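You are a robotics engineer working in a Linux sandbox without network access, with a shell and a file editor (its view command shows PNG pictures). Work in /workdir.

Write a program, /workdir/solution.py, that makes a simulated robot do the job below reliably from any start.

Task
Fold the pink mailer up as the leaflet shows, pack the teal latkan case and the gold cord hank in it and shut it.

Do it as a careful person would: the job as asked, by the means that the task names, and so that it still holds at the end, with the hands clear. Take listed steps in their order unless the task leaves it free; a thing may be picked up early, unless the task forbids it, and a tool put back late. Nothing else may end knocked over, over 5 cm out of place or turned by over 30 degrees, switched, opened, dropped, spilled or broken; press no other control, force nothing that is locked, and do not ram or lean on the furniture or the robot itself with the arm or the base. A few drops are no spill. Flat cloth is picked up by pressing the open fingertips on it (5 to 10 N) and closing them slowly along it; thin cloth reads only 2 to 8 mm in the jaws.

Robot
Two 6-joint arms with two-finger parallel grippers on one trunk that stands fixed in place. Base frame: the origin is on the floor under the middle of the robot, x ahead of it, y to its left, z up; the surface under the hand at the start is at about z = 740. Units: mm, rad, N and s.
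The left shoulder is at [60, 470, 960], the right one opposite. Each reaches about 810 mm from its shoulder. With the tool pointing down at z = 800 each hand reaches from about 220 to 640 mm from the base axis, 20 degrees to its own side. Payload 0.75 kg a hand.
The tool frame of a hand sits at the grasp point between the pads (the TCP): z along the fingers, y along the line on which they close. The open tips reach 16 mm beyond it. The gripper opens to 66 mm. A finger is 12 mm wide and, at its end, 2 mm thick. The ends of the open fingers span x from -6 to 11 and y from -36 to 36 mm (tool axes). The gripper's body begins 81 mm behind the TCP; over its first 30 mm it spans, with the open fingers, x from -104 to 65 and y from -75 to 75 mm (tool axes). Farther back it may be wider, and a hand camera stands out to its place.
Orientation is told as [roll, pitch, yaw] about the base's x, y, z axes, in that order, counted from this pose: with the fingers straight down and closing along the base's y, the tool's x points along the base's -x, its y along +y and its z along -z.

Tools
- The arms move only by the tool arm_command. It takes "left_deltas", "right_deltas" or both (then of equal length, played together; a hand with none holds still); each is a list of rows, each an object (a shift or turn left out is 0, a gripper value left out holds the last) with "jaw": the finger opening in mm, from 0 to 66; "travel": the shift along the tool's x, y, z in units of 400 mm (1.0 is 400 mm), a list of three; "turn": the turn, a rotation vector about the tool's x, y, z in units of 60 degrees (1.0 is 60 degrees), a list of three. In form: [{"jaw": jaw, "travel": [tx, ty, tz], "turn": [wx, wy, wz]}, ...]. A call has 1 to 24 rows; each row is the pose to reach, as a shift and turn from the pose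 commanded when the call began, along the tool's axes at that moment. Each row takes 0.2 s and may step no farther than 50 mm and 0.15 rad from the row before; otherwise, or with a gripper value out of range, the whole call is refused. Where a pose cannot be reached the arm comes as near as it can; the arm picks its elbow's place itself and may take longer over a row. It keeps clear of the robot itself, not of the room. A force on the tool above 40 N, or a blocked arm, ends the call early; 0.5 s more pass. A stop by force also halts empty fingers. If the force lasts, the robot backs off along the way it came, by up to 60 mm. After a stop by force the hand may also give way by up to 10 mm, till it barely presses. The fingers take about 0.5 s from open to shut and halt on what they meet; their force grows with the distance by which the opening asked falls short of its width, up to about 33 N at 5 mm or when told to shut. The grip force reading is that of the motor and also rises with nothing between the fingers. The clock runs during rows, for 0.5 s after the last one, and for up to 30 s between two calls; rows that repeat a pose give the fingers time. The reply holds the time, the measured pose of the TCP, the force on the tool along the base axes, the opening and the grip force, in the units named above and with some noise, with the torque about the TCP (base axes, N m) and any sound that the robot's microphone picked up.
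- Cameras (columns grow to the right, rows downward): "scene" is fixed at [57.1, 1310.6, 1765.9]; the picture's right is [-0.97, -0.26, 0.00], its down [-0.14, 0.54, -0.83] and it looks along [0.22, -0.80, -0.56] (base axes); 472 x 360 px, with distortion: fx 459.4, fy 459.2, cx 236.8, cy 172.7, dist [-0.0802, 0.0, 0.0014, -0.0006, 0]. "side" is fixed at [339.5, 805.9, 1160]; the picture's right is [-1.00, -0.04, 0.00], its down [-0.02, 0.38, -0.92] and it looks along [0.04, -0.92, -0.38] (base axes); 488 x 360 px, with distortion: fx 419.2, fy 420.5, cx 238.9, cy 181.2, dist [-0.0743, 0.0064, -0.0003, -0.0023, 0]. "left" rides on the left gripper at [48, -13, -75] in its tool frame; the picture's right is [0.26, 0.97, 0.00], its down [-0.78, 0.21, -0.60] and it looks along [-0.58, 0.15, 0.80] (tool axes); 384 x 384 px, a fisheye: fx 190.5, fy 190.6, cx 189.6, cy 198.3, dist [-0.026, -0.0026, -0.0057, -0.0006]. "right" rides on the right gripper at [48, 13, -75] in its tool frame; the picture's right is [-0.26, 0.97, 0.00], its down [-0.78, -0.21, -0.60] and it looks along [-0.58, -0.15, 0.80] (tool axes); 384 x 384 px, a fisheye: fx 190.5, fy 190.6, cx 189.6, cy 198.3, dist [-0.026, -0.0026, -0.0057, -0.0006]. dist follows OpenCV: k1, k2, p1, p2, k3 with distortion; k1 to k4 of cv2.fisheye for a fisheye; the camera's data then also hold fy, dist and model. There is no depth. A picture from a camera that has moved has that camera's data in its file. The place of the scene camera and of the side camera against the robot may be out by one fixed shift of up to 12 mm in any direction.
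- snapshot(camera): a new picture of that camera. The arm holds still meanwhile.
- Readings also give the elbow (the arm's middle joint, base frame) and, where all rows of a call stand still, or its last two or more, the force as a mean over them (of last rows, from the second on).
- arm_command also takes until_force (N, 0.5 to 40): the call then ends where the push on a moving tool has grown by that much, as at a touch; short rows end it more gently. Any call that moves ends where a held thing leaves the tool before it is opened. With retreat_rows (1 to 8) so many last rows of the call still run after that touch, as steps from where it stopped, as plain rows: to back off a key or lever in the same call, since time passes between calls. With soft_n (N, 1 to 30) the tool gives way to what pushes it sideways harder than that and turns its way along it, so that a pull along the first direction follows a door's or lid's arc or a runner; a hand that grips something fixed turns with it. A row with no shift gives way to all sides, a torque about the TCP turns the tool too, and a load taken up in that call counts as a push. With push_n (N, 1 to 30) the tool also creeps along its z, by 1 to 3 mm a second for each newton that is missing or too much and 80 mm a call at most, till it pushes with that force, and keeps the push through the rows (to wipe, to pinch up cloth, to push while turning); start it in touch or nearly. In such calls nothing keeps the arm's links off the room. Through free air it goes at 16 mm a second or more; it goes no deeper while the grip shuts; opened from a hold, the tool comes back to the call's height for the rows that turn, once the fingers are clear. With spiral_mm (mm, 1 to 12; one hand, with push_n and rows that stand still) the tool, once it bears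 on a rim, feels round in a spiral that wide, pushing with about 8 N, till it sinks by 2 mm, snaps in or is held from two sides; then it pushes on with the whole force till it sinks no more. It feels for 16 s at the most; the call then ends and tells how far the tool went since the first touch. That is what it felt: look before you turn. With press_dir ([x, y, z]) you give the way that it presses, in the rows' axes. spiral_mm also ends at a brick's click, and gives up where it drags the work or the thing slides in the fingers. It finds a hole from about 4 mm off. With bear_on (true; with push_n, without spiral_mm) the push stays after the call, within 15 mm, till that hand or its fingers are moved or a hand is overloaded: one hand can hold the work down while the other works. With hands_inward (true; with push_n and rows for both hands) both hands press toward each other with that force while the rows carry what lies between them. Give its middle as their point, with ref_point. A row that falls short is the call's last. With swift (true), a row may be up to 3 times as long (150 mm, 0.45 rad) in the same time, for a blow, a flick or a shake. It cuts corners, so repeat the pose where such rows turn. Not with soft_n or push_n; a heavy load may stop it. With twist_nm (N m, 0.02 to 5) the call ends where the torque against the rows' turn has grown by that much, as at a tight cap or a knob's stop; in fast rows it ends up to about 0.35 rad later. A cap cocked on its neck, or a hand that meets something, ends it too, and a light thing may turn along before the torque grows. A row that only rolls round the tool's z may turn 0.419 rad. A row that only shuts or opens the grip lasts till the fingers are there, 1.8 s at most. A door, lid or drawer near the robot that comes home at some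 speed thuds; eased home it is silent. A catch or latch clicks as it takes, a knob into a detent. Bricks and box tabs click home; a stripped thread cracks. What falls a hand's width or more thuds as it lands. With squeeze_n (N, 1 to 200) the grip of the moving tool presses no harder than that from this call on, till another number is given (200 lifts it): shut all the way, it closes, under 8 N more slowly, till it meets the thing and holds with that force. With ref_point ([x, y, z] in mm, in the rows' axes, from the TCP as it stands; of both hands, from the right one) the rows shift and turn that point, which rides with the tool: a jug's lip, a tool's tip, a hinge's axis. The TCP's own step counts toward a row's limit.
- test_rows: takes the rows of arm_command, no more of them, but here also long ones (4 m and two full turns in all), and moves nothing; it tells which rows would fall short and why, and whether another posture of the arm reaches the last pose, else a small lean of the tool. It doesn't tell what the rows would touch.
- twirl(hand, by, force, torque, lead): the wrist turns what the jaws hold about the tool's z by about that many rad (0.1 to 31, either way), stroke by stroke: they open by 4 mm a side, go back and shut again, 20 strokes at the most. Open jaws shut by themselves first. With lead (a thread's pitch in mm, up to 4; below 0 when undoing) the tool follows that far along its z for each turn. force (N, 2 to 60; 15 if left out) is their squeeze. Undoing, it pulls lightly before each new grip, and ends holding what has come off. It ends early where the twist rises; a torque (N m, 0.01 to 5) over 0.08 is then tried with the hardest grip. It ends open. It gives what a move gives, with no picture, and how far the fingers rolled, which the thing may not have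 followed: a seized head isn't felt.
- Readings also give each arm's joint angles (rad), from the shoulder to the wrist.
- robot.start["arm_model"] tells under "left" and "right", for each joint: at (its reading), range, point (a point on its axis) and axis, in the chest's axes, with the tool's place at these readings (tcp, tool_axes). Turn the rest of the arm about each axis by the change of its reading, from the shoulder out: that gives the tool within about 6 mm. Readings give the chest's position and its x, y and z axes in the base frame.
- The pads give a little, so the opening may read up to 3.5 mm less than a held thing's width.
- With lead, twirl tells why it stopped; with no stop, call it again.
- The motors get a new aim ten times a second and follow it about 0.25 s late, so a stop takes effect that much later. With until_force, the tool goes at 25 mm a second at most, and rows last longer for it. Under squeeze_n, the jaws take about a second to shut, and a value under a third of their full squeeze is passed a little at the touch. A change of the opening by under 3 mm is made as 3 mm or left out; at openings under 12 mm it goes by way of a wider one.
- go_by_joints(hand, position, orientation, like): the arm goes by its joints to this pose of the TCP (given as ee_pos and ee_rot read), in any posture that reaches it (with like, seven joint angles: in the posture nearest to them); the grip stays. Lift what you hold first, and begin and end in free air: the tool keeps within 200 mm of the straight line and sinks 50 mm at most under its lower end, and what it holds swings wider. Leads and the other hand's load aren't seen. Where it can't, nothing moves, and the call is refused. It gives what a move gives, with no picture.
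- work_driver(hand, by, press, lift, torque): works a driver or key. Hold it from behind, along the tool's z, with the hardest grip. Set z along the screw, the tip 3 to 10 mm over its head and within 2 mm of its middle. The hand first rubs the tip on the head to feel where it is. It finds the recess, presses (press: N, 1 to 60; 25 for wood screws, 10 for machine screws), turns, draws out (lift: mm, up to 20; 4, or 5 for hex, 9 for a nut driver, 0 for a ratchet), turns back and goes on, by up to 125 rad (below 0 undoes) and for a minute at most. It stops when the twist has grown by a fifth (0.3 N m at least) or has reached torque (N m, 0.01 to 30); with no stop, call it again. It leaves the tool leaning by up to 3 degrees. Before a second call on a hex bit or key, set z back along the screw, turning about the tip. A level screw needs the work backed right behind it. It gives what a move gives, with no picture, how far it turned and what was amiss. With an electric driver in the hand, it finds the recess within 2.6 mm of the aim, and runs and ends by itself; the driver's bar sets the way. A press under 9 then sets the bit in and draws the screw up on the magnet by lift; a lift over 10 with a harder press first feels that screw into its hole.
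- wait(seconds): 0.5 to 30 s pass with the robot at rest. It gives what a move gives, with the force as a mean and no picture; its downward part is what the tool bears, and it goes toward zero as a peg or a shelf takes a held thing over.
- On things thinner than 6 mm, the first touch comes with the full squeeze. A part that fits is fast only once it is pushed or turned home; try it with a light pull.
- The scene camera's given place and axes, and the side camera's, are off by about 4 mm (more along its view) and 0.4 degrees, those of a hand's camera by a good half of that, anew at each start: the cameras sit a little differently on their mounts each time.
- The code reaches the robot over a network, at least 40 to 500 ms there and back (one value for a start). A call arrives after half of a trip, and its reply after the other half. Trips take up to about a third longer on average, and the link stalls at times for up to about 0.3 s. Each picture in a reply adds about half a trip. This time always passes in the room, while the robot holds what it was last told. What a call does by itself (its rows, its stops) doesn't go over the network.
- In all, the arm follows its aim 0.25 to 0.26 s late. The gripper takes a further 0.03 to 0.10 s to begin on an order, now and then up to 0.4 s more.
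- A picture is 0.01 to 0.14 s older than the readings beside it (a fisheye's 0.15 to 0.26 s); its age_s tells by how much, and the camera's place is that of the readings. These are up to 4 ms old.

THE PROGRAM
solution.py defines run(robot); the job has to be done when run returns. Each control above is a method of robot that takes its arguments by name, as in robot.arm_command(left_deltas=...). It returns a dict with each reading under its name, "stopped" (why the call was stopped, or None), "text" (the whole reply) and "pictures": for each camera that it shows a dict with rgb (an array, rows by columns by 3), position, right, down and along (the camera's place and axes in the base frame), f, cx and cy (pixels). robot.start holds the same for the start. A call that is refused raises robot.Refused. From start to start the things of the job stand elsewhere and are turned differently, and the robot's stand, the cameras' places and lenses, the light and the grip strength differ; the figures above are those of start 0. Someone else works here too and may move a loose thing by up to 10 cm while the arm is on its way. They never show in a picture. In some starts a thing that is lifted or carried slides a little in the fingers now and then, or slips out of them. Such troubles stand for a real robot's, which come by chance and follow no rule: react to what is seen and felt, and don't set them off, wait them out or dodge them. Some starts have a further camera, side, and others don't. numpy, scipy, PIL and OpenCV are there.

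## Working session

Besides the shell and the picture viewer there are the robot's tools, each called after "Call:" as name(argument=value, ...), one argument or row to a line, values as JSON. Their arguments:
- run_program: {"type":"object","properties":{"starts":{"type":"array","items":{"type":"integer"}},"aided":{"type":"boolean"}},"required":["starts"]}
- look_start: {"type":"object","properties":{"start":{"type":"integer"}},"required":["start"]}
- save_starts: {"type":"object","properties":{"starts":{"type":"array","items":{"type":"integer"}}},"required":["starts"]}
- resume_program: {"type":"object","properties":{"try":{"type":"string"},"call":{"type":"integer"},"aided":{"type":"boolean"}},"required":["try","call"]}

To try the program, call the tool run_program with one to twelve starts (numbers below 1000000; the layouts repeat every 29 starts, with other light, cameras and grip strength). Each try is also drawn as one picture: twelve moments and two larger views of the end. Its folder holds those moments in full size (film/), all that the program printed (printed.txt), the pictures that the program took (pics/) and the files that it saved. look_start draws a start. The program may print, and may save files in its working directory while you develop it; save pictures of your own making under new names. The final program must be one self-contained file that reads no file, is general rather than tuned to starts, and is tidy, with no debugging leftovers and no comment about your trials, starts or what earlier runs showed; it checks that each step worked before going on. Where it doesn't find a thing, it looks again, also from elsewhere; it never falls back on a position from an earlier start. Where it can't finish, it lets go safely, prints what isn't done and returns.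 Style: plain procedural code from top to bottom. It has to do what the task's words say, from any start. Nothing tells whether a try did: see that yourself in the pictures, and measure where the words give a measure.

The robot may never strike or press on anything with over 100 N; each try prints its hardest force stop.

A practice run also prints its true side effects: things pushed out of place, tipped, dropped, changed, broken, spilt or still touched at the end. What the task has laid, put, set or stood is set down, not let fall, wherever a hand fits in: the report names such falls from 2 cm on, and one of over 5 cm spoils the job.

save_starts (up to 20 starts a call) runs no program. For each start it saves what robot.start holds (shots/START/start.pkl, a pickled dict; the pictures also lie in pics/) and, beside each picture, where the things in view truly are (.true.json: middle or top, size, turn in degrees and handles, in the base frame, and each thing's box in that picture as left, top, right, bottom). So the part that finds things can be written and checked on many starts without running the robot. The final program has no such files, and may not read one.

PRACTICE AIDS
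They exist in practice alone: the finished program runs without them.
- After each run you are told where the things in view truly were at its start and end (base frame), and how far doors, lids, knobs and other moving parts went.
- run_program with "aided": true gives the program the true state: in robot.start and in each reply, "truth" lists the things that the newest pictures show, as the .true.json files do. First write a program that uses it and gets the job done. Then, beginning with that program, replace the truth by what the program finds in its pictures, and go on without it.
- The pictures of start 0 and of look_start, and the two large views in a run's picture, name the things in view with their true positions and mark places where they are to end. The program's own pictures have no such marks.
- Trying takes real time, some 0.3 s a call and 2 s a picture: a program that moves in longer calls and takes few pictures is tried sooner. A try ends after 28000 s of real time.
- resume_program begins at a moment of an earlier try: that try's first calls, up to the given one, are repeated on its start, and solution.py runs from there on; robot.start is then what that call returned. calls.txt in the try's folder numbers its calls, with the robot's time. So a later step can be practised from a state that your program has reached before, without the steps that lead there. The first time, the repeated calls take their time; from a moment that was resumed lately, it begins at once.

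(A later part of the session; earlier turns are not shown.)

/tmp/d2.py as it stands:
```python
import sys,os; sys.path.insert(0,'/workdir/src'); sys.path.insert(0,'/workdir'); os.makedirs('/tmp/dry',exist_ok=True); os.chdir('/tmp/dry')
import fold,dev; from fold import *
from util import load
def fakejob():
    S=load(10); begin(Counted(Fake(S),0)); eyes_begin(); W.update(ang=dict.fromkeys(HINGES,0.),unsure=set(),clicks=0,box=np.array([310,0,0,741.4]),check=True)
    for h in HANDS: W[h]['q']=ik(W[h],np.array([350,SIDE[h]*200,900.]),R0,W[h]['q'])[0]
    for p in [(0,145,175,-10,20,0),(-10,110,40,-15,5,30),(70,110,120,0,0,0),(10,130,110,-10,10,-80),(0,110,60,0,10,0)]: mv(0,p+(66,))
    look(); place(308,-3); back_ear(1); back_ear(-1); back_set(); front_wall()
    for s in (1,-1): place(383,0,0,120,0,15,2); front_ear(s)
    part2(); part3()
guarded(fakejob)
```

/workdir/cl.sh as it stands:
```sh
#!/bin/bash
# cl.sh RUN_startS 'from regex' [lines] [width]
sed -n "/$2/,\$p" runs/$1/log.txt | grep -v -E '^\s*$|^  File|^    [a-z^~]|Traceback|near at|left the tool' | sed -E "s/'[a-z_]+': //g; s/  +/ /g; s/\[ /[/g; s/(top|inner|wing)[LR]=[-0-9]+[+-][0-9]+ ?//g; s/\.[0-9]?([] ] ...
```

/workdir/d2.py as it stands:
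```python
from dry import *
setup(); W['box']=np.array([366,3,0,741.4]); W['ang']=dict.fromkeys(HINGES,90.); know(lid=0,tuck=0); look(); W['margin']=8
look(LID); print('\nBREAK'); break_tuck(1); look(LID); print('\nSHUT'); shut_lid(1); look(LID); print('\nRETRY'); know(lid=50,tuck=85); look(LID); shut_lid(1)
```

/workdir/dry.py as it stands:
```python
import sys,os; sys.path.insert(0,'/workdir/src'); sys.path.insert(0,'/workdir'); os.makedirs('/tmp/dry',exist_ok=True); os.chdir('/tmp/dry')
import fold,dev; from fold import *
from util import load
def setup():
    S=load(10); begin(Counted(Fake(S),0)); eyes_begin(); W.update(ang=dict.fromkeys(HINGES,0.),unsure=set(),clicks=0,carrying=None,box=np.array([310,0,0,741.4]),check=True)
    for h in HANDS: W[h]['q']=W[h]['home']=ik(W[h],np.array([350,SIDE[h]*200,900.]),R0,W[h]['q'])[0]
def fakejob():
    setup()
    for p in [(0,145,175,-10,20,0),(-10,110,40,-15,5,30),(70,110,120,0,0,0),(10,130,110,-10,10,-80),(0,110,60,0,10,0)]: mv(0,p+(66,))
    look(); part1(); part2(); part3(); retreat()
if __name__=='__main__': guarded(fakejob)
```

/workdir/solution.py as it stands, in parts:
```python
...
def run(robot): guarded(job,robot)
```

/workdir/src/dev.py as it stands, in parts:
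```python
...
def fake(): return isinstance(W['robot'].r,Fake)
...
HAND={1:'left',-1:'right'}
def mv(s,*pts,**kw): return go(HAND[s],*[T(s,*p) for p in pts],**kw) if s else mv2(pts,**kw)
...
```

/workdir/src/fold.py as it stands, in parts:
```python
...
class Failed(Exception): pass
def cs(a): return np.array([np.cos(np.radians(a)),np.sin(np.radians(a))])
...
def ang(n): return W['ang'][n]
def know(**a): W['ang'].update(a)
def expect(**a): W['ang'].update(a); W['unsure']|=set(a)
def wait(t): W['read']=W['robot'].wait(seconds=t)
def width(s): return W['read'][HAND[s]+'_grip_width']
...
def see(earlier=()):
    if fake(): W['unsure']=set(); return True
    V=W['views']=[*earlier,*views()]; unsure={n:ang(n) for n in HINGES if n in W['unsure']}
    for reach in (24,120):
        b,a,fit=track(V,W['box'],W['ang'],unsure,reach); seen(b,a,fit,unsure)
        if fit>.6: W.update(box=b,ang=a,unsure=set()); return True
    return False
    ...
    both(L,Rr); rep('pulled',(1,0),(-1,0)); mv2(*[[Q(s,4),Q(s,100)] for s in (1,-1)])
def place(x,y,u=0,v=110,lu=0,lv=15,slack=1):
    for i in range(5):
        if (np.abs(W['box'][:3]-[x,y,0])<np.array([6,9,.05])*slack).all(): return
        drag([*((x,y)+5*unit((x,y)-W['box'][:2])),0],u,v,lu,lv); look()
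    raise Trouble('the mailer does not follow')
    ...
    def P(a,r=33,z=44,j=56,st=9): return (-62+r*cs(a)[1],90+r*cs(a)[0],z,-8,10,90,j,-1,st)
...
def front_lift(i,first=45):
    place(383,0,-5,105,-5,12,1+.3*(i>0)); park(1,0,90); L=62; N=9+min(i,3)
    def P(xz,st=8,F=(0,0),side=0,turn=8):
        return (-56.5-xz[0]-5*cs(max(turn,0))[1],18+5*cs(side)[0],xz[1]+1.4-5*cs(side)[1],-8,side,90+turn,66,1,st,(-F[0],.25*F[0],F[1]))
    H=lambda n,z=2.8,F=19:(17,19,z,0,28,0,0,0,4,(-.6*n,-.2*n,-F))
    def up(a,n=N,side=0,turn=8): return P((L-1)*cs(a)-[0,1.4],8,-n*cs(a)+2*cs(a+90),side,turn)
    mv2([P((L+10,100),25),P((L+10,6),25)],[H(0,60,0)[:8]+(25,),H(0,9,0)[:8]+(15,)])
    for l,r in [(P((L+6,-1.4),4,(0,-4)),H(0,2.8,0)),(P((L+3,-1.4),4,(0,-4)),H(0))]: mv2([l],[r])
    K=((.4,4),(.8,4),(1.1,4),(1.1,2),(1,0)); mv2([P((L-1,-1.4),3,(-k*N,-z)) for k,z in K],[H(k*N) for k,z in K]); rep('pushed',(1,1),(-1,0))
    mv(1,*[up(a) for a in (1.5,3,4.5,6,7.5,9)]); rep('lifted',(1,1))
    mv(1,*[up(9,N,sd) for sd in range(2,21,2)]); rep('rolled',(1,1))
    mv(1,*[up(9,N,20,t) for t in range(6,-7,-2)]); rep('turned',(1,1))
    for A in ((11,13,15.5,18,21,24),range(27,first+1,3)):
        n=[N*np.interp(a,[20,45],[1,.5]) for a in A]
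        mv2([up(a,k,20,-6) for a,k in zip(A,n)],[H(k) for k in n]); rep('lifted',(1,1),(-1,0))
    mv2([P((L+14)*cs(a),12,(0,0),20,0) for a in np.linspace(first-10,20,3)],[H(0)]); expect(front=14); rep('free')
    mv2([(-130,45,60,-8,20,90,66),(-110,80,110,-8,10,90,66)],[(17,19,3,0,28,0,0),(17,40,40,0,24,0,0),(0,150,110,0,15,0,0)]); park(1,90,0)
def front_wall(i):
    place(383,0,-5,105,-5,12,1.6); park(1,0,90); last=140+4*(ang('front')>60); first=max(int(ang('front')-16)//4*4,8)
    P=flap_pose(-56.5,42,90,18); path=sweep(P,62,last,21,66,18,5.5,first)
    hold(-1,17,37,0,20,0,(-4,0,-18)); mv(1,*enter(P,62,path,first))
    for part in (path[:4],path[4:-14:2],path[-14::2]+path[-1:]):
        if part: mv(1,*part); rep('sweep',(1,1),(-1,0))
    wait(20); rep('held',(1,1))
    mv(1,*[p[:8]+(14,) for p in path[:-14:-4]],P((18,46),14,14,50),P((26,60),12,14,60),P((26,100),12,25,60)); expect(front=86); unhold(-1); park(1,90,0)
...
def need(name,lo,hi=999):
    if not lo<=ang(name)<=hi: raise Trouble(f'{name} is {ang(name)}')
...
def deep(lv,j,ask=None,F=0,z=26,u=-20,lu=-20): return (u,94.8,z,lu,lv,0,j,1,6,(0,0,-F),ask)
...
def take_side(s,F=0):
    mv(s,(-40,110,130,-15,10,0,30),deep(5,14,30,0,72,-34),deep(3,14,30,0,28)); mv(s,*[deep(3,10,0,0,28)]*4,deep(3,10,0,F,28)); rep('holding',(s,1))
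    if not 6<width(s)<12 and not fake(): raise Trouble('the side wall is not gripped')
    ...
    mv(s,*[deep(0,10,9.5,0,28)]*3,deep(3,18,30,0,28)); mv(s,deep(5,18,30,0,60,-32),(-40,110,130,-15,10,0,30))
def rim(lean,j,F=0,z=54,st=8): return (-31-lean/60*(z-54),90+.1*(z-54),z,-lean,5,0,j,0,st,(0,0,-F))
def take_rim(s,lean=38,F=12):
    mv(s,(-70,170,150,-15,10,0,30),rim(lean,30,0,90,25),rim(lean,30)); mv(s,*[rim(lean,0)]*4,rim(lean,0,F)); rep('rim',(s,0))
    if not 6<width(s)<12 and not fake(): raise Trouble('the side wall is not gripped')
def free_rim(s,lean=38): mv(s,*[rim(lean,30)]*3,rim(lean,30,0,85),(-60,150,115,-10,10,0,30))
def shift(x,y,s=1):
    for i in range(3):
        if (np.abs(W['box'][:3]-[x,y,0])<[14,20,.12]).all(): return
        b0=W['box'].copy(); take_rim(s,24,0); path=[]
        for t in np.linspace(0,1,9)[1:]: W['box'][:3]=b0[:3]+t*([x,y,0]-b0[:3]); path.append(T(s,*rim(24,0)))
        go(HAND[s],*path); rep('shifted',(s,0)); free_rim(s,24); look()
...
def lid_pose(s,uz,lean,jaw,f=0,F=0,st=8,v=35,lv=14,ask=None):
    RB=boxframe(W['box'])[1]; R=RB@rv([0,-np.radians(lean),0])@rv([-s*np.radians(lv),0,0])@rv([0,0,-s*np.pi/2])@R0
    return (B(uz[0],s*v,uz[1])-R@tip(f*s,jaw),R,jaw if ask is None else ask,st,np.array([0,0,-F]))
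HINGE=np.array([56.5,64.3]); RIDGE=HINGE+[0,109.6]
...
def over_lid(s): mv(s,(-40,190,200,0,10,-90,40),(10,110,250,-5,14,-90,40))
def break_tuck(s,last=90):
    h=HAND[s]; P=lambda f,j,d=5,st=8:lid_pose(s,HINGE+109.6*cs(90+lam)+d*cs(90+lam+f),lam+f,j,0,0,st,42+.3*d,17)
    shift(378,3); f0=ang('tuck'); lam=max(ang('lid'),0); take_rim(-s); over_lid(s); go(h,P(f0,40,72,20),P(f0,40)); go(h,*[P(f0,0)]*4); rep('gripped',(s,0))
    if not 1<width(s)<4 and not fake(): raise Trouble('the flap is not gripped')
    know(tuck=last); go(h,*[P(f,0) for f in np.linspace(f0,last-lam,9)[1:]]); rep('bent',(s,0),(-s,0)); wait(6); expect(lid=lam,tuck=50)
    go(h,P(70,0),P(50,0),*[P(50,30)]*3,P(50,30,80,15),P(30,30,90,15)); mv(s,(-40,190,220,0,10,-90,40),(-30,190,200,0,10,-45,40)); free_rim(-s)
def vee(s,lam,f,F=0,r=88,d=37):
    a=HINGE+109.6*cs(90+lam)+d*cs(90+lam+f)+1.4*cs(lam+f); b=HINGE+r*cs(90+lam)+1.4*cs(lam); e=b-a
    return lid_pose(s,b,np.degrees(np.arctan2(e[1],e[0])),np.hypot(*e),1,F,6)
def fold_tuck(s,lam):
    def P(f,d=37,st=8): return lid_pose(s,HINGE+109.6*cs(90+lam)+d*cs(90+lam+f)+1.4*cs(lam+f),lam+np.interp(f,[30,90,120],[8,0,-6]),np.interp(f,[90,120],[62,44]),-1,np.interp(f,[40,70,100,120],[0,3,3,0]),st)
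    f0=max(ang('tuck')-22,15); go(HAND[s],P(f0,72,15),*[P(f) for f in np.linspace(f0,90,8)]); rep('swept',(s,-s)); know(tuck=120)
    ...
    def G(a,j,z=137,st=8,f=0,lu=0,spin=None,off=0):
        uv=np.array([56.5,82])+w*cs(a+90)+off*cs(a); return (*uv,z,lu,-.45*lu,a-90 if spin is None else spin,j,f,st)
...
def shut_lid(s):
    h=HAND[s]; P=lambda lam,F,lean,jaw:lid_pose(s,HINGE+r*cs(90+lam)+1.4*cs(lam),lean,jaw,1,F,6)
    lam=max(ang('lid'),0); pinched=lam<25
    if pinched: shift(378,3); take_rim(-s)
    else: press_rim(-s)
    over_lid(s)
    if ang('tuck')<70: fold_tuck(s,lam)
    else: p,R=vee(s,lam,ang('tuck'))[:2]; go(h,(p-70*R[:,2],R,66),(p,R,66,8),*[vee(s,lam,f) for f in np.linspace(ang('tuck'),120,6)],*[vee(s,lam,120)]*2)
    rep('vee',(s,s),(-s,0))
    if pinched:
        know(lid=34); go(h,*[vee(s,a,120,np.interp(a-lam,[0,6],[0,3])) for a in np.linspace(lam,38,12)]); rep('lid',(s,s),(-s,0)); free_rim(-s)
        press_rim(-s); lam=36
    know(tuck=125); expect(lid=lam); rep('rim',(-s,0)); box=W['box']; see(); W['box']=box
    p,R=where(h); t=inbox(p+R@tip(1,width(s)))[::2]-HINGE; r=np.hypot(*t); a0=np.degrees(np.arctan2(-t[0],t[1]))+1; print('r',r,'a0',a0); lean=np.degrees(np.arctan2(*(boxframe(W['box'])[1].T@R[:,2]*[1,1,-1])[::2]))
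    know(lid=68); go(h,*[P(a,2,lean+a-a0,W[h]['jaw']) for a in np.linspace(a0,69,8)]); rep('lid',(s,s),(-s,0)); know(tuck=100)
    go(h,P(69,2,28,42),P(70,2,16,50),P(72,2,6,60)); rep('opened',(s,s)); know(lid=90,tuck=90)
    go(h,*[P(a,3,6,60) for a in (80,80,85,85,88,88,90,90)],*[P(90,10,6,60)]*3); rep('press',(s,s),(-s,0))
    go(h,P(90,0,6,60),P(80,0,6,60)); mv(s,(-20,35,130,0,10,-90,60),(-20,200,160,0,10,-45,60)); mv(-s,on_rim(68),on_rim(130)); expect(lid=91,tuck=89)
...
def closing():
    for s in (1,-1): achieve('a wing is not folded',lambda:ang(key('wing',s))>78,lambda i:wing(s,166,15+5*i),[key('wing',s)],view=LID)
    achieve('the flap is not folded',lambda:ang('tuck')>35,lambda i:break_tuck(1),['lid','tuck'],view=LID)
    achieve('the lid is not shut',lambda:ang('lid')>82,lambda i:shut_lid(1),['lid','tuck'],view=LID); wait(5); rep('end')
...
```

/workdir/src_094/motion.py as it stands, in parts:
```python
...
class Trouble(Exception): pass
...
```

```bash
cd /workdir && python3 - <<'E'
s=open('src/fold.py').read()
def rep(a,b,n=1):
    global s
    assert s.count(a)==n,(a,s.count(a))
    s=s.replace(a,b)
def cut(a,b,new):
    global s
    i=s.index(a); j=s.index(b,i); s=s[:i]+new+s[j:]
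rep("90+.1*(z-54),z,-lean,5,0,j,0,st,(0,0,-F))","90,z,-lean,0,0,j,0,st,(0,-F/10,-F))")
cut("def break_tuck","def vee","""def break_tuck(s,last=114):
    h=HAND[s]; P=lambda f,j,d=28,st=8:lid_pose(s,on_tuck(lam,f,d),min(lam+f,74),j,1,0,st,38+.3*d,18)
    shift(378,3); f0=ang('tuck'); lam=max(ang('lid'),0); take_rim(-s); over_lid(s); G=lambda f,j,d=28,st=8:lid_pose(s,on_tuck(lam,f,d,0),lam+f,j,0,0,st,38+.3*d,18)
    go(h,G(f0,40,72,20),G(f0,40)); go(h,*[G(f0,0)]*4); rep('gripped',(s,0))
    if not 1<width(s)<5 and not fake(): raise Trouble('the flap is not gripped')
    know(tuck=74); go(h,*[G(f,0) for f in np.linspace(f0,74-lam,9)[1:]]); rep('bent',(s,0),(-s,0)); know(tuck=last)
    go(h,*[P(74-lam,j) for j in (10,20,30)],*[P(f,34) for f in np.linspace(78-lam,last,7)]); rep('over',(s,s),(-s,0)); wait(4); expect(lid=lam,tuck=60)
    go(h,*[P(f,34) for f in np.linspace(last,62,6)],G(56,34),G(56,34,80,15),G(30,34,90,15)); mv(s,(-40,190,220,0,10,-90,40),(-30,190,200,0,10,-45,40)); free_rim(-s)
def on_tuck(lam,f,d,off=1.4): return HINGE+109.6*cs(90+lam)+d*cs(90+lam+f)+off*cs(lam+f)
""")
rep("a=HINGE+109.6*cs(90+lam)+d*cs(90+lam+f)+1.4*cs(lam+f); b=","a=on_tuck(lam,f,d); b=")
rep("lid_pose(s,HINGE+109.6*cs(90+lam)+d*cs(90+lam+f)+1.4*cs(lam+f),lam+","lid_pose(s,on_tuck(lam,f,d),lam+")
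rep("""    rep('vee',(s,s),(-s,0))
""","""    rep('vee',(s,s),(-s,0)); expect(lid=lam,tuck=122); see(); need('tuck',105)
""")
rep("""    know(tuck=125); expect(lid=lam); rep('rim',(-s,0)); box=W['box']; see(); W['box']=box
""","""        rep('rim',(-s,0)); expect(lid=lam,tuck=125); see(); need('tuck',105)
""")
rep("lambda:ang('tuck')>35,","lambda:ang('tuck')>50,")
rep("last=140+4*(ang('front')>60); first","last=144; first")
rep("def place(x,y,u=0,v=110,lu=0,lv=15,slack=1):","def place(x,y,u=0,v=110,lu=0,lv=15,slack=1,yaw=0):")
rep("""if (np.abs(W['box'][:3]-[x,y,0])<np.array([6,9,.05])*slack)""","""if (np.abs(W['box'][:3]-[x,y,yaw])<np.array([6,9,.05])*slack)""")
rep("-W['box'][:2])),0],u,v,lu,lv)","-W['box'][:2])),yaw],u,v,lu,lv)")
rep("place(383,0,-5,105,-5,12,1+.3*(i>0))","place(382,2,-5,105,-5,12,1.2,-.07)")
rep("place(383,0,-5,105,-5,12,1.6)","place(384,2,-5,105,-5,12,1.8,-.05)")
rep("deep(3,14,30,0,28)); mv(s,*[deep(3,10,0,0,28)]*4,deep(3,10,0,F,28))","deep(0,14,30,0,28)); mv(s,*[deep(-1,10,0,0,28)]*4,deep(-1,10,0,F,28))")
open('src/fold.py','w').write(s)
E
python3 d2.py 2>&1 | sed -E "s/'//g" | grep -E "near|Err|Trou" | cut -c1-250; cat > dr.sh <<'E'
python3 dry.py; grep -E "near|Error|TROUBLE" /tmp/dry/log.txt | sed -E "s/'//g; s/  +/ /g" | cut -c1-150 | grep -v -E "^ near at #[0-9]+ of [0-9]+ rows: \{(. fing-[a-zA-Z]+: \([-0-9, ]+\),? ?)+\}"
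E
sh dr.sh
```

```text
   near at #10 of 10 rows: {hands rail: (10, 8)}
   near at #12 of 19 rows: {hands rail: (10, 0)}
   near at #22 of 23 rows: {hands motor: (17, 22)}
   near at #23 of 16 rows: {hands d405: (4, 10)}
   near at #25 of 15 rows: {l platform: (7, 14)}
   near at #26 of 11 rows: {l platform: (10, 0)}
   near at #38 of 8 rows: {l platform: (7, 7)}
   near at #39 of 11 rows: {l platform: (10, 0)}
DONE 271 2 11
 near at #142 of 6 rows: {l q4: (0.29, 3)}
 near at #169 of 6 rows: {r q4: (0.29, 3), r d405-wingR: (-2, 2)}
 near at #171 of 8 rows: {r d405-wingR: (1, 0)}
 near at #245 of 10 rows: {hands rail: (10, 8)}
 near at #247 of 19 rows: {hands rail: (10, 0)}
 near at #258 of 16 rows: {hands d405: (4, 10)}
```

```bash
cd /workdir && python3 - <<'E'
s=open('src/fold.py').read()
def rep(a,b,n=1):
    global s
    assert s.count(a)==n,(a,s.count(a))
    s=s.replace(a,b)
rep("rim(lean,30,0,85),(-60,150,115,-10,10,0,30))","rim(lean,30,0,75),(-50,135,85,-lean,4,0,30),(-60,160,115,-10,10,0,30))")
rep("38+.3*d,18","41+.3*d,19",2)
open('src/fold.py','w').write(s)
E
sh dr.sh
```

```text
DONE 271 2 12
 near at #142 of 6 rows: {l q4: (0.29, 3)}
 near at #169 of 6 rows: {r q4: (0.29, 3), r d405-wingR: (-2, 2)}
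 near at #171 of 8 rows: {r d405-wingR: (1, 0)}
```

Call:
run_program(
  starts=[2,9,8,11,12,13],
  aided=true,
)

```text
start 2: the program ran to its end; ended at 1567 s after 686 calls; force stops 0; side effects: none; picture: runs/096_start2/film.png
truly, at the start (base frame, mm): pink mailer middle [277.0, -65.0, 741.0], turned -115.0 degrees; teal latkan case middle [296.0, 221.0, 749.0], turned -13.0 degrees; pink mailer inside top [281.0, -67.0, 743.0], turned -115.0 degrees; gold cord hank middle [355.0, -385.0, 748.0], turned 179.0 degrees; pink mailer right lid wing middle [390.0, -236.0, 741.0], turned to 0.0 degrees (shut 90.0, open 0.0); pink mailer tuck flap middle [510.0, -176.0, 741.0], turned to -0.0 degrees (shut 90.0, open 0.0); pink mailer right back ear middle [306.0, -206.0, 741.0], turned to 0.0 degrees (shut 90.0, open 0.0); pink mailer left outer wall middle [331.0, 47.0, 741.0], turned to -0.0 degrees (shut 90.0, open 0.0); pink mailer left front ear middle [248.0, 76.0, 741.0], turned to -0.0 degrees (shut 90.0, open 0.0); pink mailer left wall top middle [346.0, 79.0, 741.0], turned to 0.0 degrees (shut 90.0, open 0.0); pink mailer lid middle [435.0, -140.0, 741.0], turned to -0.0 degrees (shut 90.0, open 0.0); pink mailer left inner wall middle [361.0, 110.0, 741.0], turned to 0.0 degrees (shut 90.0, open 0.0); pink mailer front wall middle [198.0, -28.0, 741.0], turned to 0.0 degrees (shut 90.0, open 0.0); pink mailer left back ear middle [405.0, 1.0, 741.0], turned to 0.0 degrees (shut 90.0, open 0.0); pink kurti middle [574.0, -623.0, 772.0], its own corners (two of the hem, then the upper outer ends) [[570.0, -544.0, 741.0], [578.0, -616.0, 741.0], [476.0, -672.0, 741.0], [651.0, -568.0, 741.0]], the middle of its top edge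 [551.0, -707.0, 745.0], 20% lying open; pink mailer back wall middle [357.0, -103.0, 741.0], turned to -0.0 degrees (shut 90.0, open 0.0)
truly, at the end (base frame, mm): pink mailer middle [361.0, 2.0, 741.0], turned -89.0 degrees; teal latkan case middle [387.0, 0.0, 752.0], turned 2.0 degrees; pink mailer inside top [365.0, 2.0, 743.0], turned -89.0 degrees; gold cord hank middle [380.0, 1.0, 769.0], turned 179.0 degrees; pink mailer right wall top middle [362.0, -89.0, 804.0], turned to 93.6 degrees (shut 90.0, open 0.0); pink mailer left wall top middle [361.0, 92.0, 805.0], turned to 88.1 degrees (shut 90.0, open 0.0); pink mailer right lid wing middle [363.0, -79.0, 779.0], turned to 92.3 degrees (shut 90.0, open 0.0); pink mailer right outer wall middle [362.0, -92.0, 773.0], turned to 89.6 degrees (shut 90.0, open 0.0); pink mailer left lid wing middle [361.0, 83.0, 779.0], turned to 90.6 degrees (shut 90.0, open 0.0); pink mailer left outer wall middle [360.0, 95.0, 773.0], turned to 89.6 degrees (shut 90.0, open 0.0); pink mailer right inner wall middle [362.0, -85.0, 773.0], turned to 85.7 degrees (shut 90.0, open 0.0); pink mailer left inner wall middle [361.0, 88.0, 774.0], turned to 92.1 degrees (shut 90.0, open 0.0); pink mailer right back ear middle [393.0, -88.0, 771.0], turned to 89.5 degrees (shut 90.0, open 0.0); pink mailer right front ear middle [331.0, -89.0, 772.0], turned to 89.5 degrees (shut 90.0, open 0.0); pink mailer left back ear middle [391.0, 92.0, 771.0], turned to 89.8 degrees (shut 90.0, open 0.0); pink mailer left front ear middle [329.0, 91.0, 772.0], turned to 89.5 degrees (shut 90.0, open 0.0)
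truly, parts that move: pink mailer right lid wing turns from 90 (shut) to 0 (open) degrees: 0 at the start, -0.5 to 154.6 on the way, 92.3 at the end; pink mailer tuck flap turns from 90 (shut) to 0 (open) degrees: -0 at the start, -0.9 to 129.1 on the way, 88.5 at the end; pink mailer right back ear turns from 90 (shut) to 0 (open) degrees: 0 at the start, 0 to 172 on the way, 89.5 at the end; pink mailer left outer wall turns from 90 (shut) to 0 (open) degrees: -0 at the start, -0 to 90.5 on the way, 89.6 at the end; pink mailer left front ear turns from 90 (shut) to 0 (open) degrees: -0 at the start, -9.6 to 148 on the way, 89.5 at the end; pink mailer left wall top turns from 90 (shut) to 0 (open) degrees: 0 at the start, -1.2 to 118.3 on the way, 88.1 at the end; pink mailer lid turns from 90 (shut) to 0 (open) degrees: -0 at the start, -5.1 to 91.2 on the way, 91.1 at the end; pink mailer left inner wall turns from 90 (shut) to 0 (open) degrees: 0 at the start, 0 to 111.8 on the way, 92.1 at the end
DONE 686 2 2036

start 9: the program ran to its end; ended at 1201 s after 526 calls; force stops 0; side effects: none; picture: runs/096_start9/film.png
truly, at the start (base frame, mm): pink mailer middle [275.0, -134.0, 741.0], turned -57.0 degrees; teal latkan case middle [349.0, 225.0, 749.0], turned -34.0 degrees; pink mailer inside top [278.0, -131.0, 743.0], turned -57.0 degrees; gold cord hank middle [384.0, -430.0, 748.0], turned 67.0 degrees; pink mailer left lid wing middle [365.0, 49.0, 741.0], turned to 0.0 degrees (shut 90.0, open 0.0); pink mailer right inner wall middle [380.0, -297.0, 741.0], turned to 0.0 degrees (shut 90.0, open 0.0); pink mailer left back ear middle [285.0, 10.0, 741.0], turned to 0.0 degrees (shut 90.0, open 0.0); pink mailer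 lid middle [421.0, -39.0, 741.0], turned to -0.0 degrees (shut 90.0, open 0.0); pink mailer right wall top middle [361.0, -268.0, 741.0], turned to 0.0 degrees (shut 90.0, open 0.0); pink mailer back wall middle [349.0, -86.0, 741.0], turned to -0.0 degrees (shut 90.0, open 0.0); pink mailer tuck flap middle [491.0, 6.0, 741.0], turned to -0.0 degrees (shut 90.0, open 0.0); pink mailer right outer wall middle [342.0, -239.0, 741.0], turned to -0.0 degrees (shut 90.0, open 0.0); pink mailer left outer wall middle [207.0, -29.0, 741.0], turned to -0.0 degrees (shut 90.0, open 0.0); pink mailer left wall top middle [188.0, 1.0, 741.0], turned to -0.0 degrees (shut 90.0, open 0.0); pink mailer right front ear middle [264.0, -277.0, 741.0], turned to -0.0 degrees (shut 90.0, open 0.0); pink mailer left inner wall middle [170.0, 30.0, 741.0], turned to 0.0 degrees (shut 90.0, open 0.0)
truly, at the end (base frame, mm): pink mailer middle [365.0, -1.0, 741.0], turned -92.0 degrees; teal latkan case middle [397.0, 4.0, 752.0], turned 178.0 degrees; pink mailer inside top [369.0, -1.0, 743.0], turned -92.0 degrees; gold cord hank middle [391.0, 0.0, 769.0], turned 178.0 degrees; pink mailer right lid wing middle [395.0, -83.0, 860.0], turned to 92.8 degrees (shut 90.0, open 0.0); pink mailer left lid wing middle [401.0, 80.0, 860.0], turned to 89.2 degrees (shut 90.0, open 0.0); pink mailer right wall top middle [362.0, -91.0, 804.0], turned to 94.8 degrees (shut 90.0, open 0.0); pink mailer left wall top middle [368.0, 89.0, 805.0], turned to 87.7 degrees (shut 90.0, open 0.0); pink mailer tuck flap middle [403.0, -2.0, 936.0], turned to 38.0 degrees (shut 90.0, open 0.0); pink mailer right outer wall middle [362.0, -94.0, 773.0], turned to 89.6 degrees (shut 90.0, open 0.0);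 pink mailer left outer wall middle [368.0, 92.0, 773.0], turned to 89.6 degrees (shut 90.0, open 0.0); pink mailer right inner wall middle [362.0, -88.0, 773.0], turned to 85.6 degrees (shut 90.0, open 0.0); pink mailer left inner wall middle [368.0, 86.0, 774.0], turned to 92.3 degrees (shut 90.0, open 0.0); pink mailer right back ear middle [394.0, -92.0, 772.0], turned to 89.5 degrees (shut 90.0, open 0.0); pink mailer left back ear middle [400.0, 88.0, 772.0], turned to 89.5 degrees (shut 90.0, open 0.0); pink mailer right front ear middle [330.0, -90.0, 772.0], turned to 89.5 degrees (shut 90.0, open 0.0)
truly, parts that move: pink mailer left lid wing turns from 90 (shut) to 0 (open) degrees: 0 at the start, -0.4 to 155 on the way, 89.2 at the end; pink mailer right inner wall turns from 90 (shut) to 0 (open) degrees: 0 at the start, -9.7 to 108.2 on the way, 85.6 at the end; pink mailer left back ear turns from 90 (shut) to 0 (open) degrees: 0 at the start, 0 to 172 on the way, 89.5 at the end; pink mailer lid turns from 90 (shut) to 0 (open) degrees: -0 at the start, -5.4 to 10.7 on the way, 0.7 at the end; pink mailer right wall top turns from 90 (shut) to 0 (open) degrees: 0 at the start, -0.4 to 128.5 on the way, 94.8 at the end; pink mailer back wall turns from 90 (shut) to 0 (open) degrees: -0 at the start, -0 to 91.5 on the way, 90 at the end; pink mailer tuck flap turns from 90 (shut) to 0 (open) degrees: -0 at the start, -0.1 to 73.4 on the way, 38 at the end; pink mailer right outer wall turns from 90 (shut) to 0 (open) degrees: -0 at the start, -0 to 90.4 on the way, 89.6 at the end
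FAILED 526 Failed('the flap is not folded') ['part3', 'closing', 'achieve'] 1556

start 8: the program ran to its end; ended at 1096 s after 510 calls; force stops 0; side effects: none; picture: runs/096_start8/film.png
truly, at the start (base frame, mm): pink mailer middle [328.0, 90.0, 741.0], turned -57.0 degrees; teal latkan case middle [362.0, 410.0, 749.0], turned -111.0 degrees; pink mailer inside top [331.0, 92.0, 743.0], turned -57.0 degrees; gold cord hank middle [302.0, -224.0, 748.0], turned -73.0 degrees; pink mailer left lid wing middle [418.0, 273.0, 741.0], turned to 0.0 degrees (shut 90.0, open 0.0); pink mailer right outer wall middle [395.0, -15.0, 741.0], turned to -0.0 degrees (shut 90.0, open 0.0); pink mailer right front ear middle [317.0, -53.0, 741.0], turned to -0.0 degrees (shut 90.0, open 0.0); pink mailer right wall top middle [414.0, -44.0, 741.0], turned to 0.0 degrees (shut 90.0, open 0.0); pink mailer right inner wall middle [433.0, -73.0, 741.0], turned to 0.0 degrees (shut 90.0, open 0.0); pink mailer left back ear middle [338.0, 234.0, 741.0], turned to 0.0 degrees (shut 90.0, open 0.0); pink mailer front wall middle [254.0, 43.0, 741.0], turned to 0.0 degrees (shut 90.0, open 0.0); pink mailer right back ear middle [463.0, 41.0, 741.0], turned to 0.0 degrees (shut 90.0, open 0.0); pink mailer lid middle [474.0, 185.0, 741.0], turned to -0.0 degrees (shut 90.0, open 0.0); pink mailer tuck flap middle [544.0, 230.0, 741.0], turned to -0.0 degrees (shut 90.0, open 0.0); pink mailer back wall middle [402.0, 138.0, 741.0], turned to -0.0 degrees (shut 90.0, open 0.0); pink mailer left wall top middle [241.0, 225.0, 741.0], turned to 0.0 degrees (shut 90.0, open 0.0)
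truly, at the end (base frame, mm): pink mailer middle [350.0, 9.0, 741.0], turned -91.0 degrees; teal latkan case middle [376.0, 8.0, 752.0], turned -180.0 degrees; pink mailer inside top [354.0, 9.0, 743.0], turned -91.0 degrees; gold cord hank middle [378.0, 8.0, 769.0], turned 2.0 degrees; pink mailer left wall top middle [351.0, 99.0, 805.0], turned to 90.1 degrees (shut 90.0, open 0.0); pink mailer right wall top middle [349.0, -81.0, 804.0], turned to 94.8 degrees (shut 90.0, open 0.0); pink mailer left lid wing middle [352.0, 91.0, 779.0], turned to 90.1 degrees (shut 90.0, open 0.0); pink mailer left outer wall middle [351.0, 103.0, 773.0], turned to 89.6 degrees (shut 90.0, open 0.0); pink mailer left inner wall middle [351.0, 96.0, 774.0], turned to 89.9 degrees (shut 90.0, open 0.0); pink mailer left back ear middle [382.0, 99.0, 771.0], turned to 89.5 degrees (shut 90.0, open 0.0); pink mailer left front ear middle [319.0, 100.0, 772.0], turned to 89.5 degrees (shut 90.0, open 0.0); pink mailer right outer wall middle [349.0, -84.0, 773.0], turned to 89.6 degrees (shut 90.0, open 0.0); pink mailer right lid wing middle [350.0, -72.0, 779.0], turned to 92.6 degrees (shut 90.0, open 0.0); pink mailer right inner wall middle [349.0, -78.0, 773.0], turned to 85.5 degrees (shut 90.0, open 0.0); pink mailer right front ear middle [317.0, -81.0, 772.0], turned to 89.5 degrees (shut 90.0, open 0.0); pink mailer right back ear middle [379.0, -81.0, 771.0], turned to 89.5 degrees (shut 90.0, open 0.0)
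truly, parts that move: pink mailer left lid wing turns from 90 (shut) to 0 (open) degrees: 0 at the start, -1.5 to 154.9 on the way, 90.1 at the end; pink mailer right outer wall turns from 90 (shut) to 0 (open) degrees: -0 at the start, -0.8 to 90.4 on the way, 89.6 at the end; pink mailer right front ear turns from 90 (shut) to 0 (open) degrees: -0 at the start, -13.3 to 148.3 on the way, 89.5 at the end; pink mailer right wall top turns from 90 (shut) to 0 (open) degrees: 0 at the start, -0.5 to 123.1 on the way, 94.8 at the end; pink mailer right inner wall turns from 90 (shut) to 0 (open) degrees: 0 at the start, 0 to 109 on the way, 85.5 at the end; pink mailer left back ear turns from 90 (shut) to 0 (open) degrees: 0 at the start, 0 to 172 on the way, 89.5 at the end; pink mailer front wall turns from 90 (shut) to 0 (open) degrees: 0 at the start, 0 to 141.3 on the way, 89.2 at the end; pink mailer right back ear turns from 90 (shut) to 0 (open) degrees: 0 at the start, 0 to 172 on the way, 89.5 at the end
DONE 510 2 1437

start 11: the program ran to its end; ended at 1088 s after 517 calls; force stops 0; side effects: none; picture: runs/096_start11/film.png
truly, at the start (base frame, mm): pink mailer middle [287.0, 41.0, 741.0], turned -88.0 degrees; teal latkan case middle [408.0, 374.0, 749.0], turned 36.0 degrees; pink mailer inside top [291.0, 41.0, 743.0], turned -88.0 degrees; gold cord hank middle [341.0, -275.0, 748.0], turned -18.0 degrees; pink mailer right back ear middle [379.0, -71.0, 741.0], turned to 0.0 degrees (shut 90.0, open 0.0); pink mailer right outer wall middle [293.0, -84.0, 741.0], turned to -0.0 degrees (shut 90.0, open 0.0); pink mailer right wall top middle [294.0, -119.0, 741.0], turned to 0.0 degrees (shut 90.0, open 0.0);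 pink mailer right inner wall middle [295.0, -153.0, 741.0], turned to 0.0 degrees (shut 90.0, open 0.0); pink mailer right lid wing middle [466.0, -57.0, 741.0], turned to 0.0 degrees (shut 90.0, open 0.0); pink mailer back wall middle [376.0, 44.0, 741.0], turned to -0.0 degrees (shut 90.0, open 0.0); pink mailer right front ear middle [206.0, -78.0, 741.0], turned to -0.0 degrees (shut 90.0, open 0.0); pink mailer left lid wing middle [458.0, 153.0, 741.0], turned to 0.0 degrees (shut 90.0, open 0.0); pink mailer lid middle [462.0, 48.0, 741.0], turned to -0.0 degrees (shut 90.0, open 0.0); pink mailer left back ear middle [369.0, 159.0, 741.0], turned to 0.0 degrees (shut 90.0, open 0.0); pink mailer front wall middle [200.0, 37.0, 741.0], turned to 0.0 degrees (shut 90.0, open 0.0); pink mailer left inner wall middle [280.0, 235.0, 741.0], turned to 0.0 degrees (shut 90.0, open 0.0)
truly, at the end (base frame, mm): pink mailer middle [377.0, 3.0, 741.0], turned -89.0 degrees; teal latkan case middle [401.0, 2.0, 752.0], turned 2.0 degrees; pink mailer inside top [381.0, 3.0, 743.0], turned -89.0 degrees; gold cord hank middle [400.0, 3.0, 769.0], turned 0.0 degrees; pink mailer left wall top middle [375.0, 93.0, 804.0], turned to 93.9 degrees (shut 90.0, open 0.0); pink mailer right wall top middle [379.0, -88.0, 804.0], turned to 93.8 degrees (shut 90.0, open 0.0); pink mailer left lid wing middle [376.0, 85.0, 779.0], turned to 89.2 degrees (shut 90.0, open 0.0); pink mailer left outer wall middle [375.0, 96.0, 773.0], turned to 89.6 degrees (shut 90.0, open 0.0); pink mailer right outer wall middle [379.0, -91.0, 773.0], turned to 89.6 degrees (shut 90.0, open 0.0); pink mailer right lid wing middle [380.0, -78.0, 779.0], turned to 92.5 degrees (shut 90.0, open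 0.0); pink mailer left inner wall middle [375.0, 89.0, 773.0], turned to 86.4 degrees (shut 90.0, open 0.0); pink mailer right inner wall middle [379.0, -84.0, 773.0], turned to 85.5 degrees (shut 90.0, open 0.0); pink mailer right front ear middle [347.0, -88.0, 772.0], turned to 89.5 degrees (shut 90.0, open 0.0); pink mailer left front ear middle [343.0, 92.0, 772.0], turned to 89.5 degrees (shut 90.0, open 0.0); pink mailer left back ear middle [406.0, 93.0, 771.0], turned to 89.5 degrees (shut 90.0, open 0.0); pink mailer right back ear middle [410.0, -87.0, 771.0], turned to 89.5 degrees (shut 90.0, open 0.0)
truly, parts that move: pink mailer right back ear turns from 90 (shut) to 0 (open) degrees: 0 at the start, 0 to 172 on the way, 89.5 at the end; pink mailer right outer wall turns from 90 (shut) to 0 (open) degrees: -0 at the start, -0.3 to 90.4 on the way, 89.6 at the end; pink mailer right wall top turns from 90 (shut) to 0 (open) degrees: 0 at the start, 0 to 121.5 on the way, 93.8 at the end; pink mailer right inner wall turns from 90 (shut) to 0 (open) degrees: 0 at the start, 0 to 108.8 on the way, 85.5 at the end; pink mailer right lid wing turns from 90 (shut) to 0 (open) degrees: 0 at the start, -0.1 to 154.9 on the way, 92.5 at the end; pink mailer back wall turns from 90 (shut) to 0 (open) degrees: -0 at the start, -0 to 91.2 on the way, 91.2 at the end; pink mailer right front ear turns from 90 (shut) to 0 (open) degrees: -0 at the start, -12.5 to 146.5 on the way, 89.5 at the end; pink mailer left lid wing turns from 90 (shut) to 0 (open) degrees: 0 at the start, -1.5 to 155.3 on the way, 89.2 at the end
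DONE 517 2 1433

start 12: the program ran to its end; ended at 1171 s after 543 calls; force stops 0; side effects: none; picture: runs/096_start12/film.png
truly, at the start (base frame, mm): pink mailer middle [314.0, 60.0, 741.0], turned -117.0 degrees; teal latkan case middle [462.0, 350.0, 749.0], turned -136.0 degrees; pink mailer inside top [318.0, 58.0, 743.0], turned -117.0 degrees; gold cord hank middle [316.0, -248.0, 748.0], turned -1.0 degrees; pink mailer left inner wall middle [403.0, 233.0, 741.0], turned to 0.0 degrees (shut 90.0, open 0.0); pink mailer left wall top middle [387.0, 202.0, 741.0], turned to 0.0 degrees (shut 90.0, open 0.0); pink mailer right back ear middle [339.0, -82.0, 741.0], turned to 0.0 degrees (shut 90.0, open 0.0); pink mailer left outer wall middle [371.0, 171.0, 741.0], turned to -0.0 degrees (shut 90.0, open 0.0); pink mailer right outer wall middle [257.0, -51.0, 741.0], turned to -0.0 degrees (shut 90.0, open 0.0); pink mailer right lid wing middle [422.0, -113.0, 741.0], turned to 0.0 degrees (shut 90.0, open 0.0); pink mailer right wall top middle [242.0, -82.0, 741.0], turned to 0.0 degrees (shut 90.0, open 0.0); pink mailer back wall middle [393.0, 20.0, 741.0], turned to -0.0 degrees (shut 90.0, open 0.0); pink mailer left back ear middle [444.0, 123.0, 741.0], turned to 0.0 degrees (shut 90.0, open 0.0); pink mailer right inner wall middle [226.0, -113.0, 741.0], turned to 0.0 degrees (shut 90.0, open 0.0); pink mailer left front ear middle [290.0, 202.0, 741.0], turned to -0.0 degrees (shut 90.0, open 0.0); pink mailer lid middle [470.0, -19.0, 741.0], turned to -0.0 degrees (shut 90.0, open 0.0)
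truly, at the end (base frame, mm): pink mailer middle [363.0, 4.0, 741.0], turned -91.0 degrees; teal latkan case middle [391.0, 1.0, 752.0], turned -178.0 degrees; pink mailer inside top [367.0, 4.0, 743.0], turned -91.0 degrees; gold cord hank middle [384.0, 5.0, 769.0], turned 1.0 degrees; pink mailer left wall top middle [364.0, 94.0, 805.0], turned to 90.4 degrees (shut 90.0, open 0.0); pink mailer right wall top middle [362.0, -87.0, 804.0], turned to 94.8 degrees (shut 90.0, open 0.0); pink mailer left lid wing middle [365.0, 84.0, 779.0], turned to 92.9 degrees (shut 90.0, open 0.0); pink mailer left outer wall middle [364.0, 97.0, 773.0], turned to 89.6 degrees (shut 90.0, open 0.0); pink mailer right lid wing middle [363.0, -78.0, 779.0], turned to 91.4 degrees (shut 90.0, open 0.0); pink mailer right outer wall middle [362.0, -90.0, 773.0], turned to 89.6 degrees (shut 90.0, open 0.0); pink mailer left inner wall middle [364.0, 90.0, 773.0], turned to 89.9 degrees (shut 90.0, open 0.0); pink mailer right inner wall middle [362.0, -83.0, 773.0], turned to 85.1 degrees (shut 90.0, open 0.0); pink mailer left front ear middle [332.0, 94.0, 772.0], turned to 89.5 degrees (shut 90.0, open 0.0); pink mailer right front ear middle [330.0, -86.0, 772.0], turned to 89.5 degrees (shut 90.0, open 0.0); pink mailer left back ear middle [395.0, 93.0, 771.0], turned to 89.5 degrees (shut 90.0, open 0.0); pink mailer right back ear middle [393.0, -87.0, 771.0], turned to 89.5 degrees (shut 90.0, open 0.0)
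truly, parts that move: pink mailer left inner wall turns from 90 (shut) to 0 (open) degrees: 0 at the start, -10.9 to 109.9 on the way, 89.9 at the end; pink mailer left wall top turns from 90 (shut) to 0 (open) degrees: 0 at the start, -1.2 to 130.9 on the way, 90.4 at the end; pink mailer right back ear turns from 90 (shut) to 0 (open) degrees: 0 at the start, 0 to 172 on the way, 89.5 at the end; pink mailer left outer wall turns from 90 (shut) to 0 (open) degrees: -0 at the start, -0 to 90.4 on the way, 89.6 at the end; pink mailer right outer wall turns from 90 (shut) to 0 (open) degrees: -0 at the start, -0 to 90.4 on the way, 89.6 at the end; pink mailer right lid wing turns from 90 (shut) to 0 (open) degrees: 0 at the start, -0.1 to 153.5 on the way, 91.4 at the end; pink mailer right wall top turns from 90 (shut) to 0 (open) degrees: 0 at the start, -0.7 to 133.5 on the way, 94.8 at the end; pink mailer back wall turns from 90 (shut) to 0 (open) degrees: -0 at the start, -0 to 91.2 on the way, 91.2 at the end
DONE 543 2 1547

start 13: the program ran to its end; ended at 1191 s after 532 calls; force stops 0; side effects: none; picture: runs/096_start13/film.png
truly, at the start (base frame, mm): pink mailer middle [352.0, -102.0, 741.0], turned -102.0 degrees; teal latkan case middle [366.0, 259.0, 749.0], turned -62.0 degrees; pink mailer inside top [356.0, -102.0, 743.0], turned -102.0 degrees; gold cord hank middle [471.0, -379.0, 748.0], turned -146.0 degrees; pink mailer right back ear middle [413.0, -232.0, 741.0], turned to 0.0 degrees (shut 90.0, open 0.0); pink mailer right wall top middle [319.0, -258.0, 741.0], turned to 0.0 degrees (shut 90.0, open 0.0); pink mailer right outer wall middle [326.0, -224.0, 741.0], turned to -0.0 degrees (shut 90.0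, open 0.0); pink mailer right inner wall middle [313.0, -292.0, 741.0], turned to 0.0 degrees (shut 90.0, open 0.0); pink mailer right lid wing middle [502.0, -240.0, 741.0], turned to 0.0 degrees (shut 90.0, open 0.0); pink mailer back wall middle [438.0, -119.0, 741.0], turned to -0.0 degrees (shut 90.0, open 0.0); pink mailer left front ear middle [290.0, 28.0, 741.0], turned to -0.0 degrees (shut 90.0, open 0.0); pink mailer right front ear middle [244.0, -197.0, 741.0], turned to -0.0 degrees (shut 90.0, open 0.0); pink mailer left outer wall middle [377.0, 21.0, 741.0], turned to -0.0 degrees (shut 90.0, open 0.0); pink mailer left wall top middle [384.0, 55.0, 741.0], turned to 0.0 degrees (shut 90.0, open 0.0); pink mailer lid middle [523.0, -137.0, 741.0], turned to -0.0 degrees (shut 90.0, open 0.0); pink mailer left inner wall middle [391.0, 89.0, 741.0], turned to 0.0 degrees (shut 90.0, open 0.0)
truly, at the end (base frame, mm): pink mailer middle [371.0, -1.0, 741.0], turned -90.0 degrees; teal latkan case middle [396.0, -2.0, 752.0], turned -178.0 degrees; pink mailer inside top [375.0, -1.0, 743.0], turned -90.0 degrees; gold cord hank middle [396.0, -1.0, 769.0], turned 2.0 degrees; pink mailer right wall top middle [371.0, -91.0, 804.0], turned to 92.6 degrees (shut 90.0, open 0.0); pink mailer left wall top middle [371.0, 90.0, 805.0], turned to 88.9 degrees (shut 90.0, open 0.0); pink mailer right lid wing middle [372.0, -81.0, 779.0], turned to 92.8 degrees (shut 90.0, open 0.0); pink mailer right outer wall middle [371.0, -94.0, 773.0], turned to 89.6 degrees (shut 90.0, open 0.0); pink mailer left lid wing middle [371.0, 82.0, 779.0], turned to 89.7 degrees (shut 90.0, open 0.0); pink mailer left outer wall middle [371.0, 93.0, 773.0], turned to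 89.6 degrees (shut 90.0, open 0.0); pink mailer right inner wall middle [371.0, -87.0, 773.0], turned to 86.8 degrees (shut 90.0, open 0.0); pink mailer left inner wall middle [371.0, 86.0, 774.0], turned to 91.4 degrees (shut 90.0, open 0.0); pink mailer right front ear middle [339.0, -91.0, 772.0], turned to 89.5 degrees (shut 90.0, open 0.0); pink mailer right back ear middle [402.0, -91.0, 771.0], turned to 89.5 degrees (shut 90.0, open 0.0); pink mailer left front ear middle [339.0, 89.0, 772.0], turned to 89.5 degrees (shut 90.0, open 0.0); pink mailer left back ear middle [401.0, 90.0, 771.0], turned to 89.5 degrees (shut 90.0, open 0.0)
truly, parts that move: pink mailer right back ear turns from 90 (shut) to 0 (open) degrees: 0 at the start, 0 to 172 on the way, 89.5 at the end; pink mailer right wall top turns from 90 (shut) to 0 (open) degrees: 0 at the start, -1.1 to 132.6 on the way, 92.6 at the end; pink mailer right outer wall turns from 90 (shut) to 0 (open) degrees: -0 at the start, -0 to 90.4 on the way, 89.6 at the end; pink mailer right inner wall turns from 90 (shut) to 0 (open) degrees: 0 at the start, -10 to 108.6 on the way, 86.8 at the end; pink mailer right lid wing turns from 90 (shut) to 0 (open) degrees: 0 at the start, -0.7 to 155.2 on the way, 92.8 at the end; pink mailer back wall turns from 90 (shut) to 0 (open) degrees: -0 at the start, -0 to 91.2 on the way, 91.2 at the end; pink mailer left front ear turns from 90 (shut) to 0 (open) degrees: -0 at the start, -6.9 to 147.1 on the way, 89.5 at the end; pink mailer right front ear turns from 90 (shut) to 0 (open) degrees: -0 at the start, -6.9 to 147.8 on the way, 89.5 at the end
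DONE 532 2 1520
```

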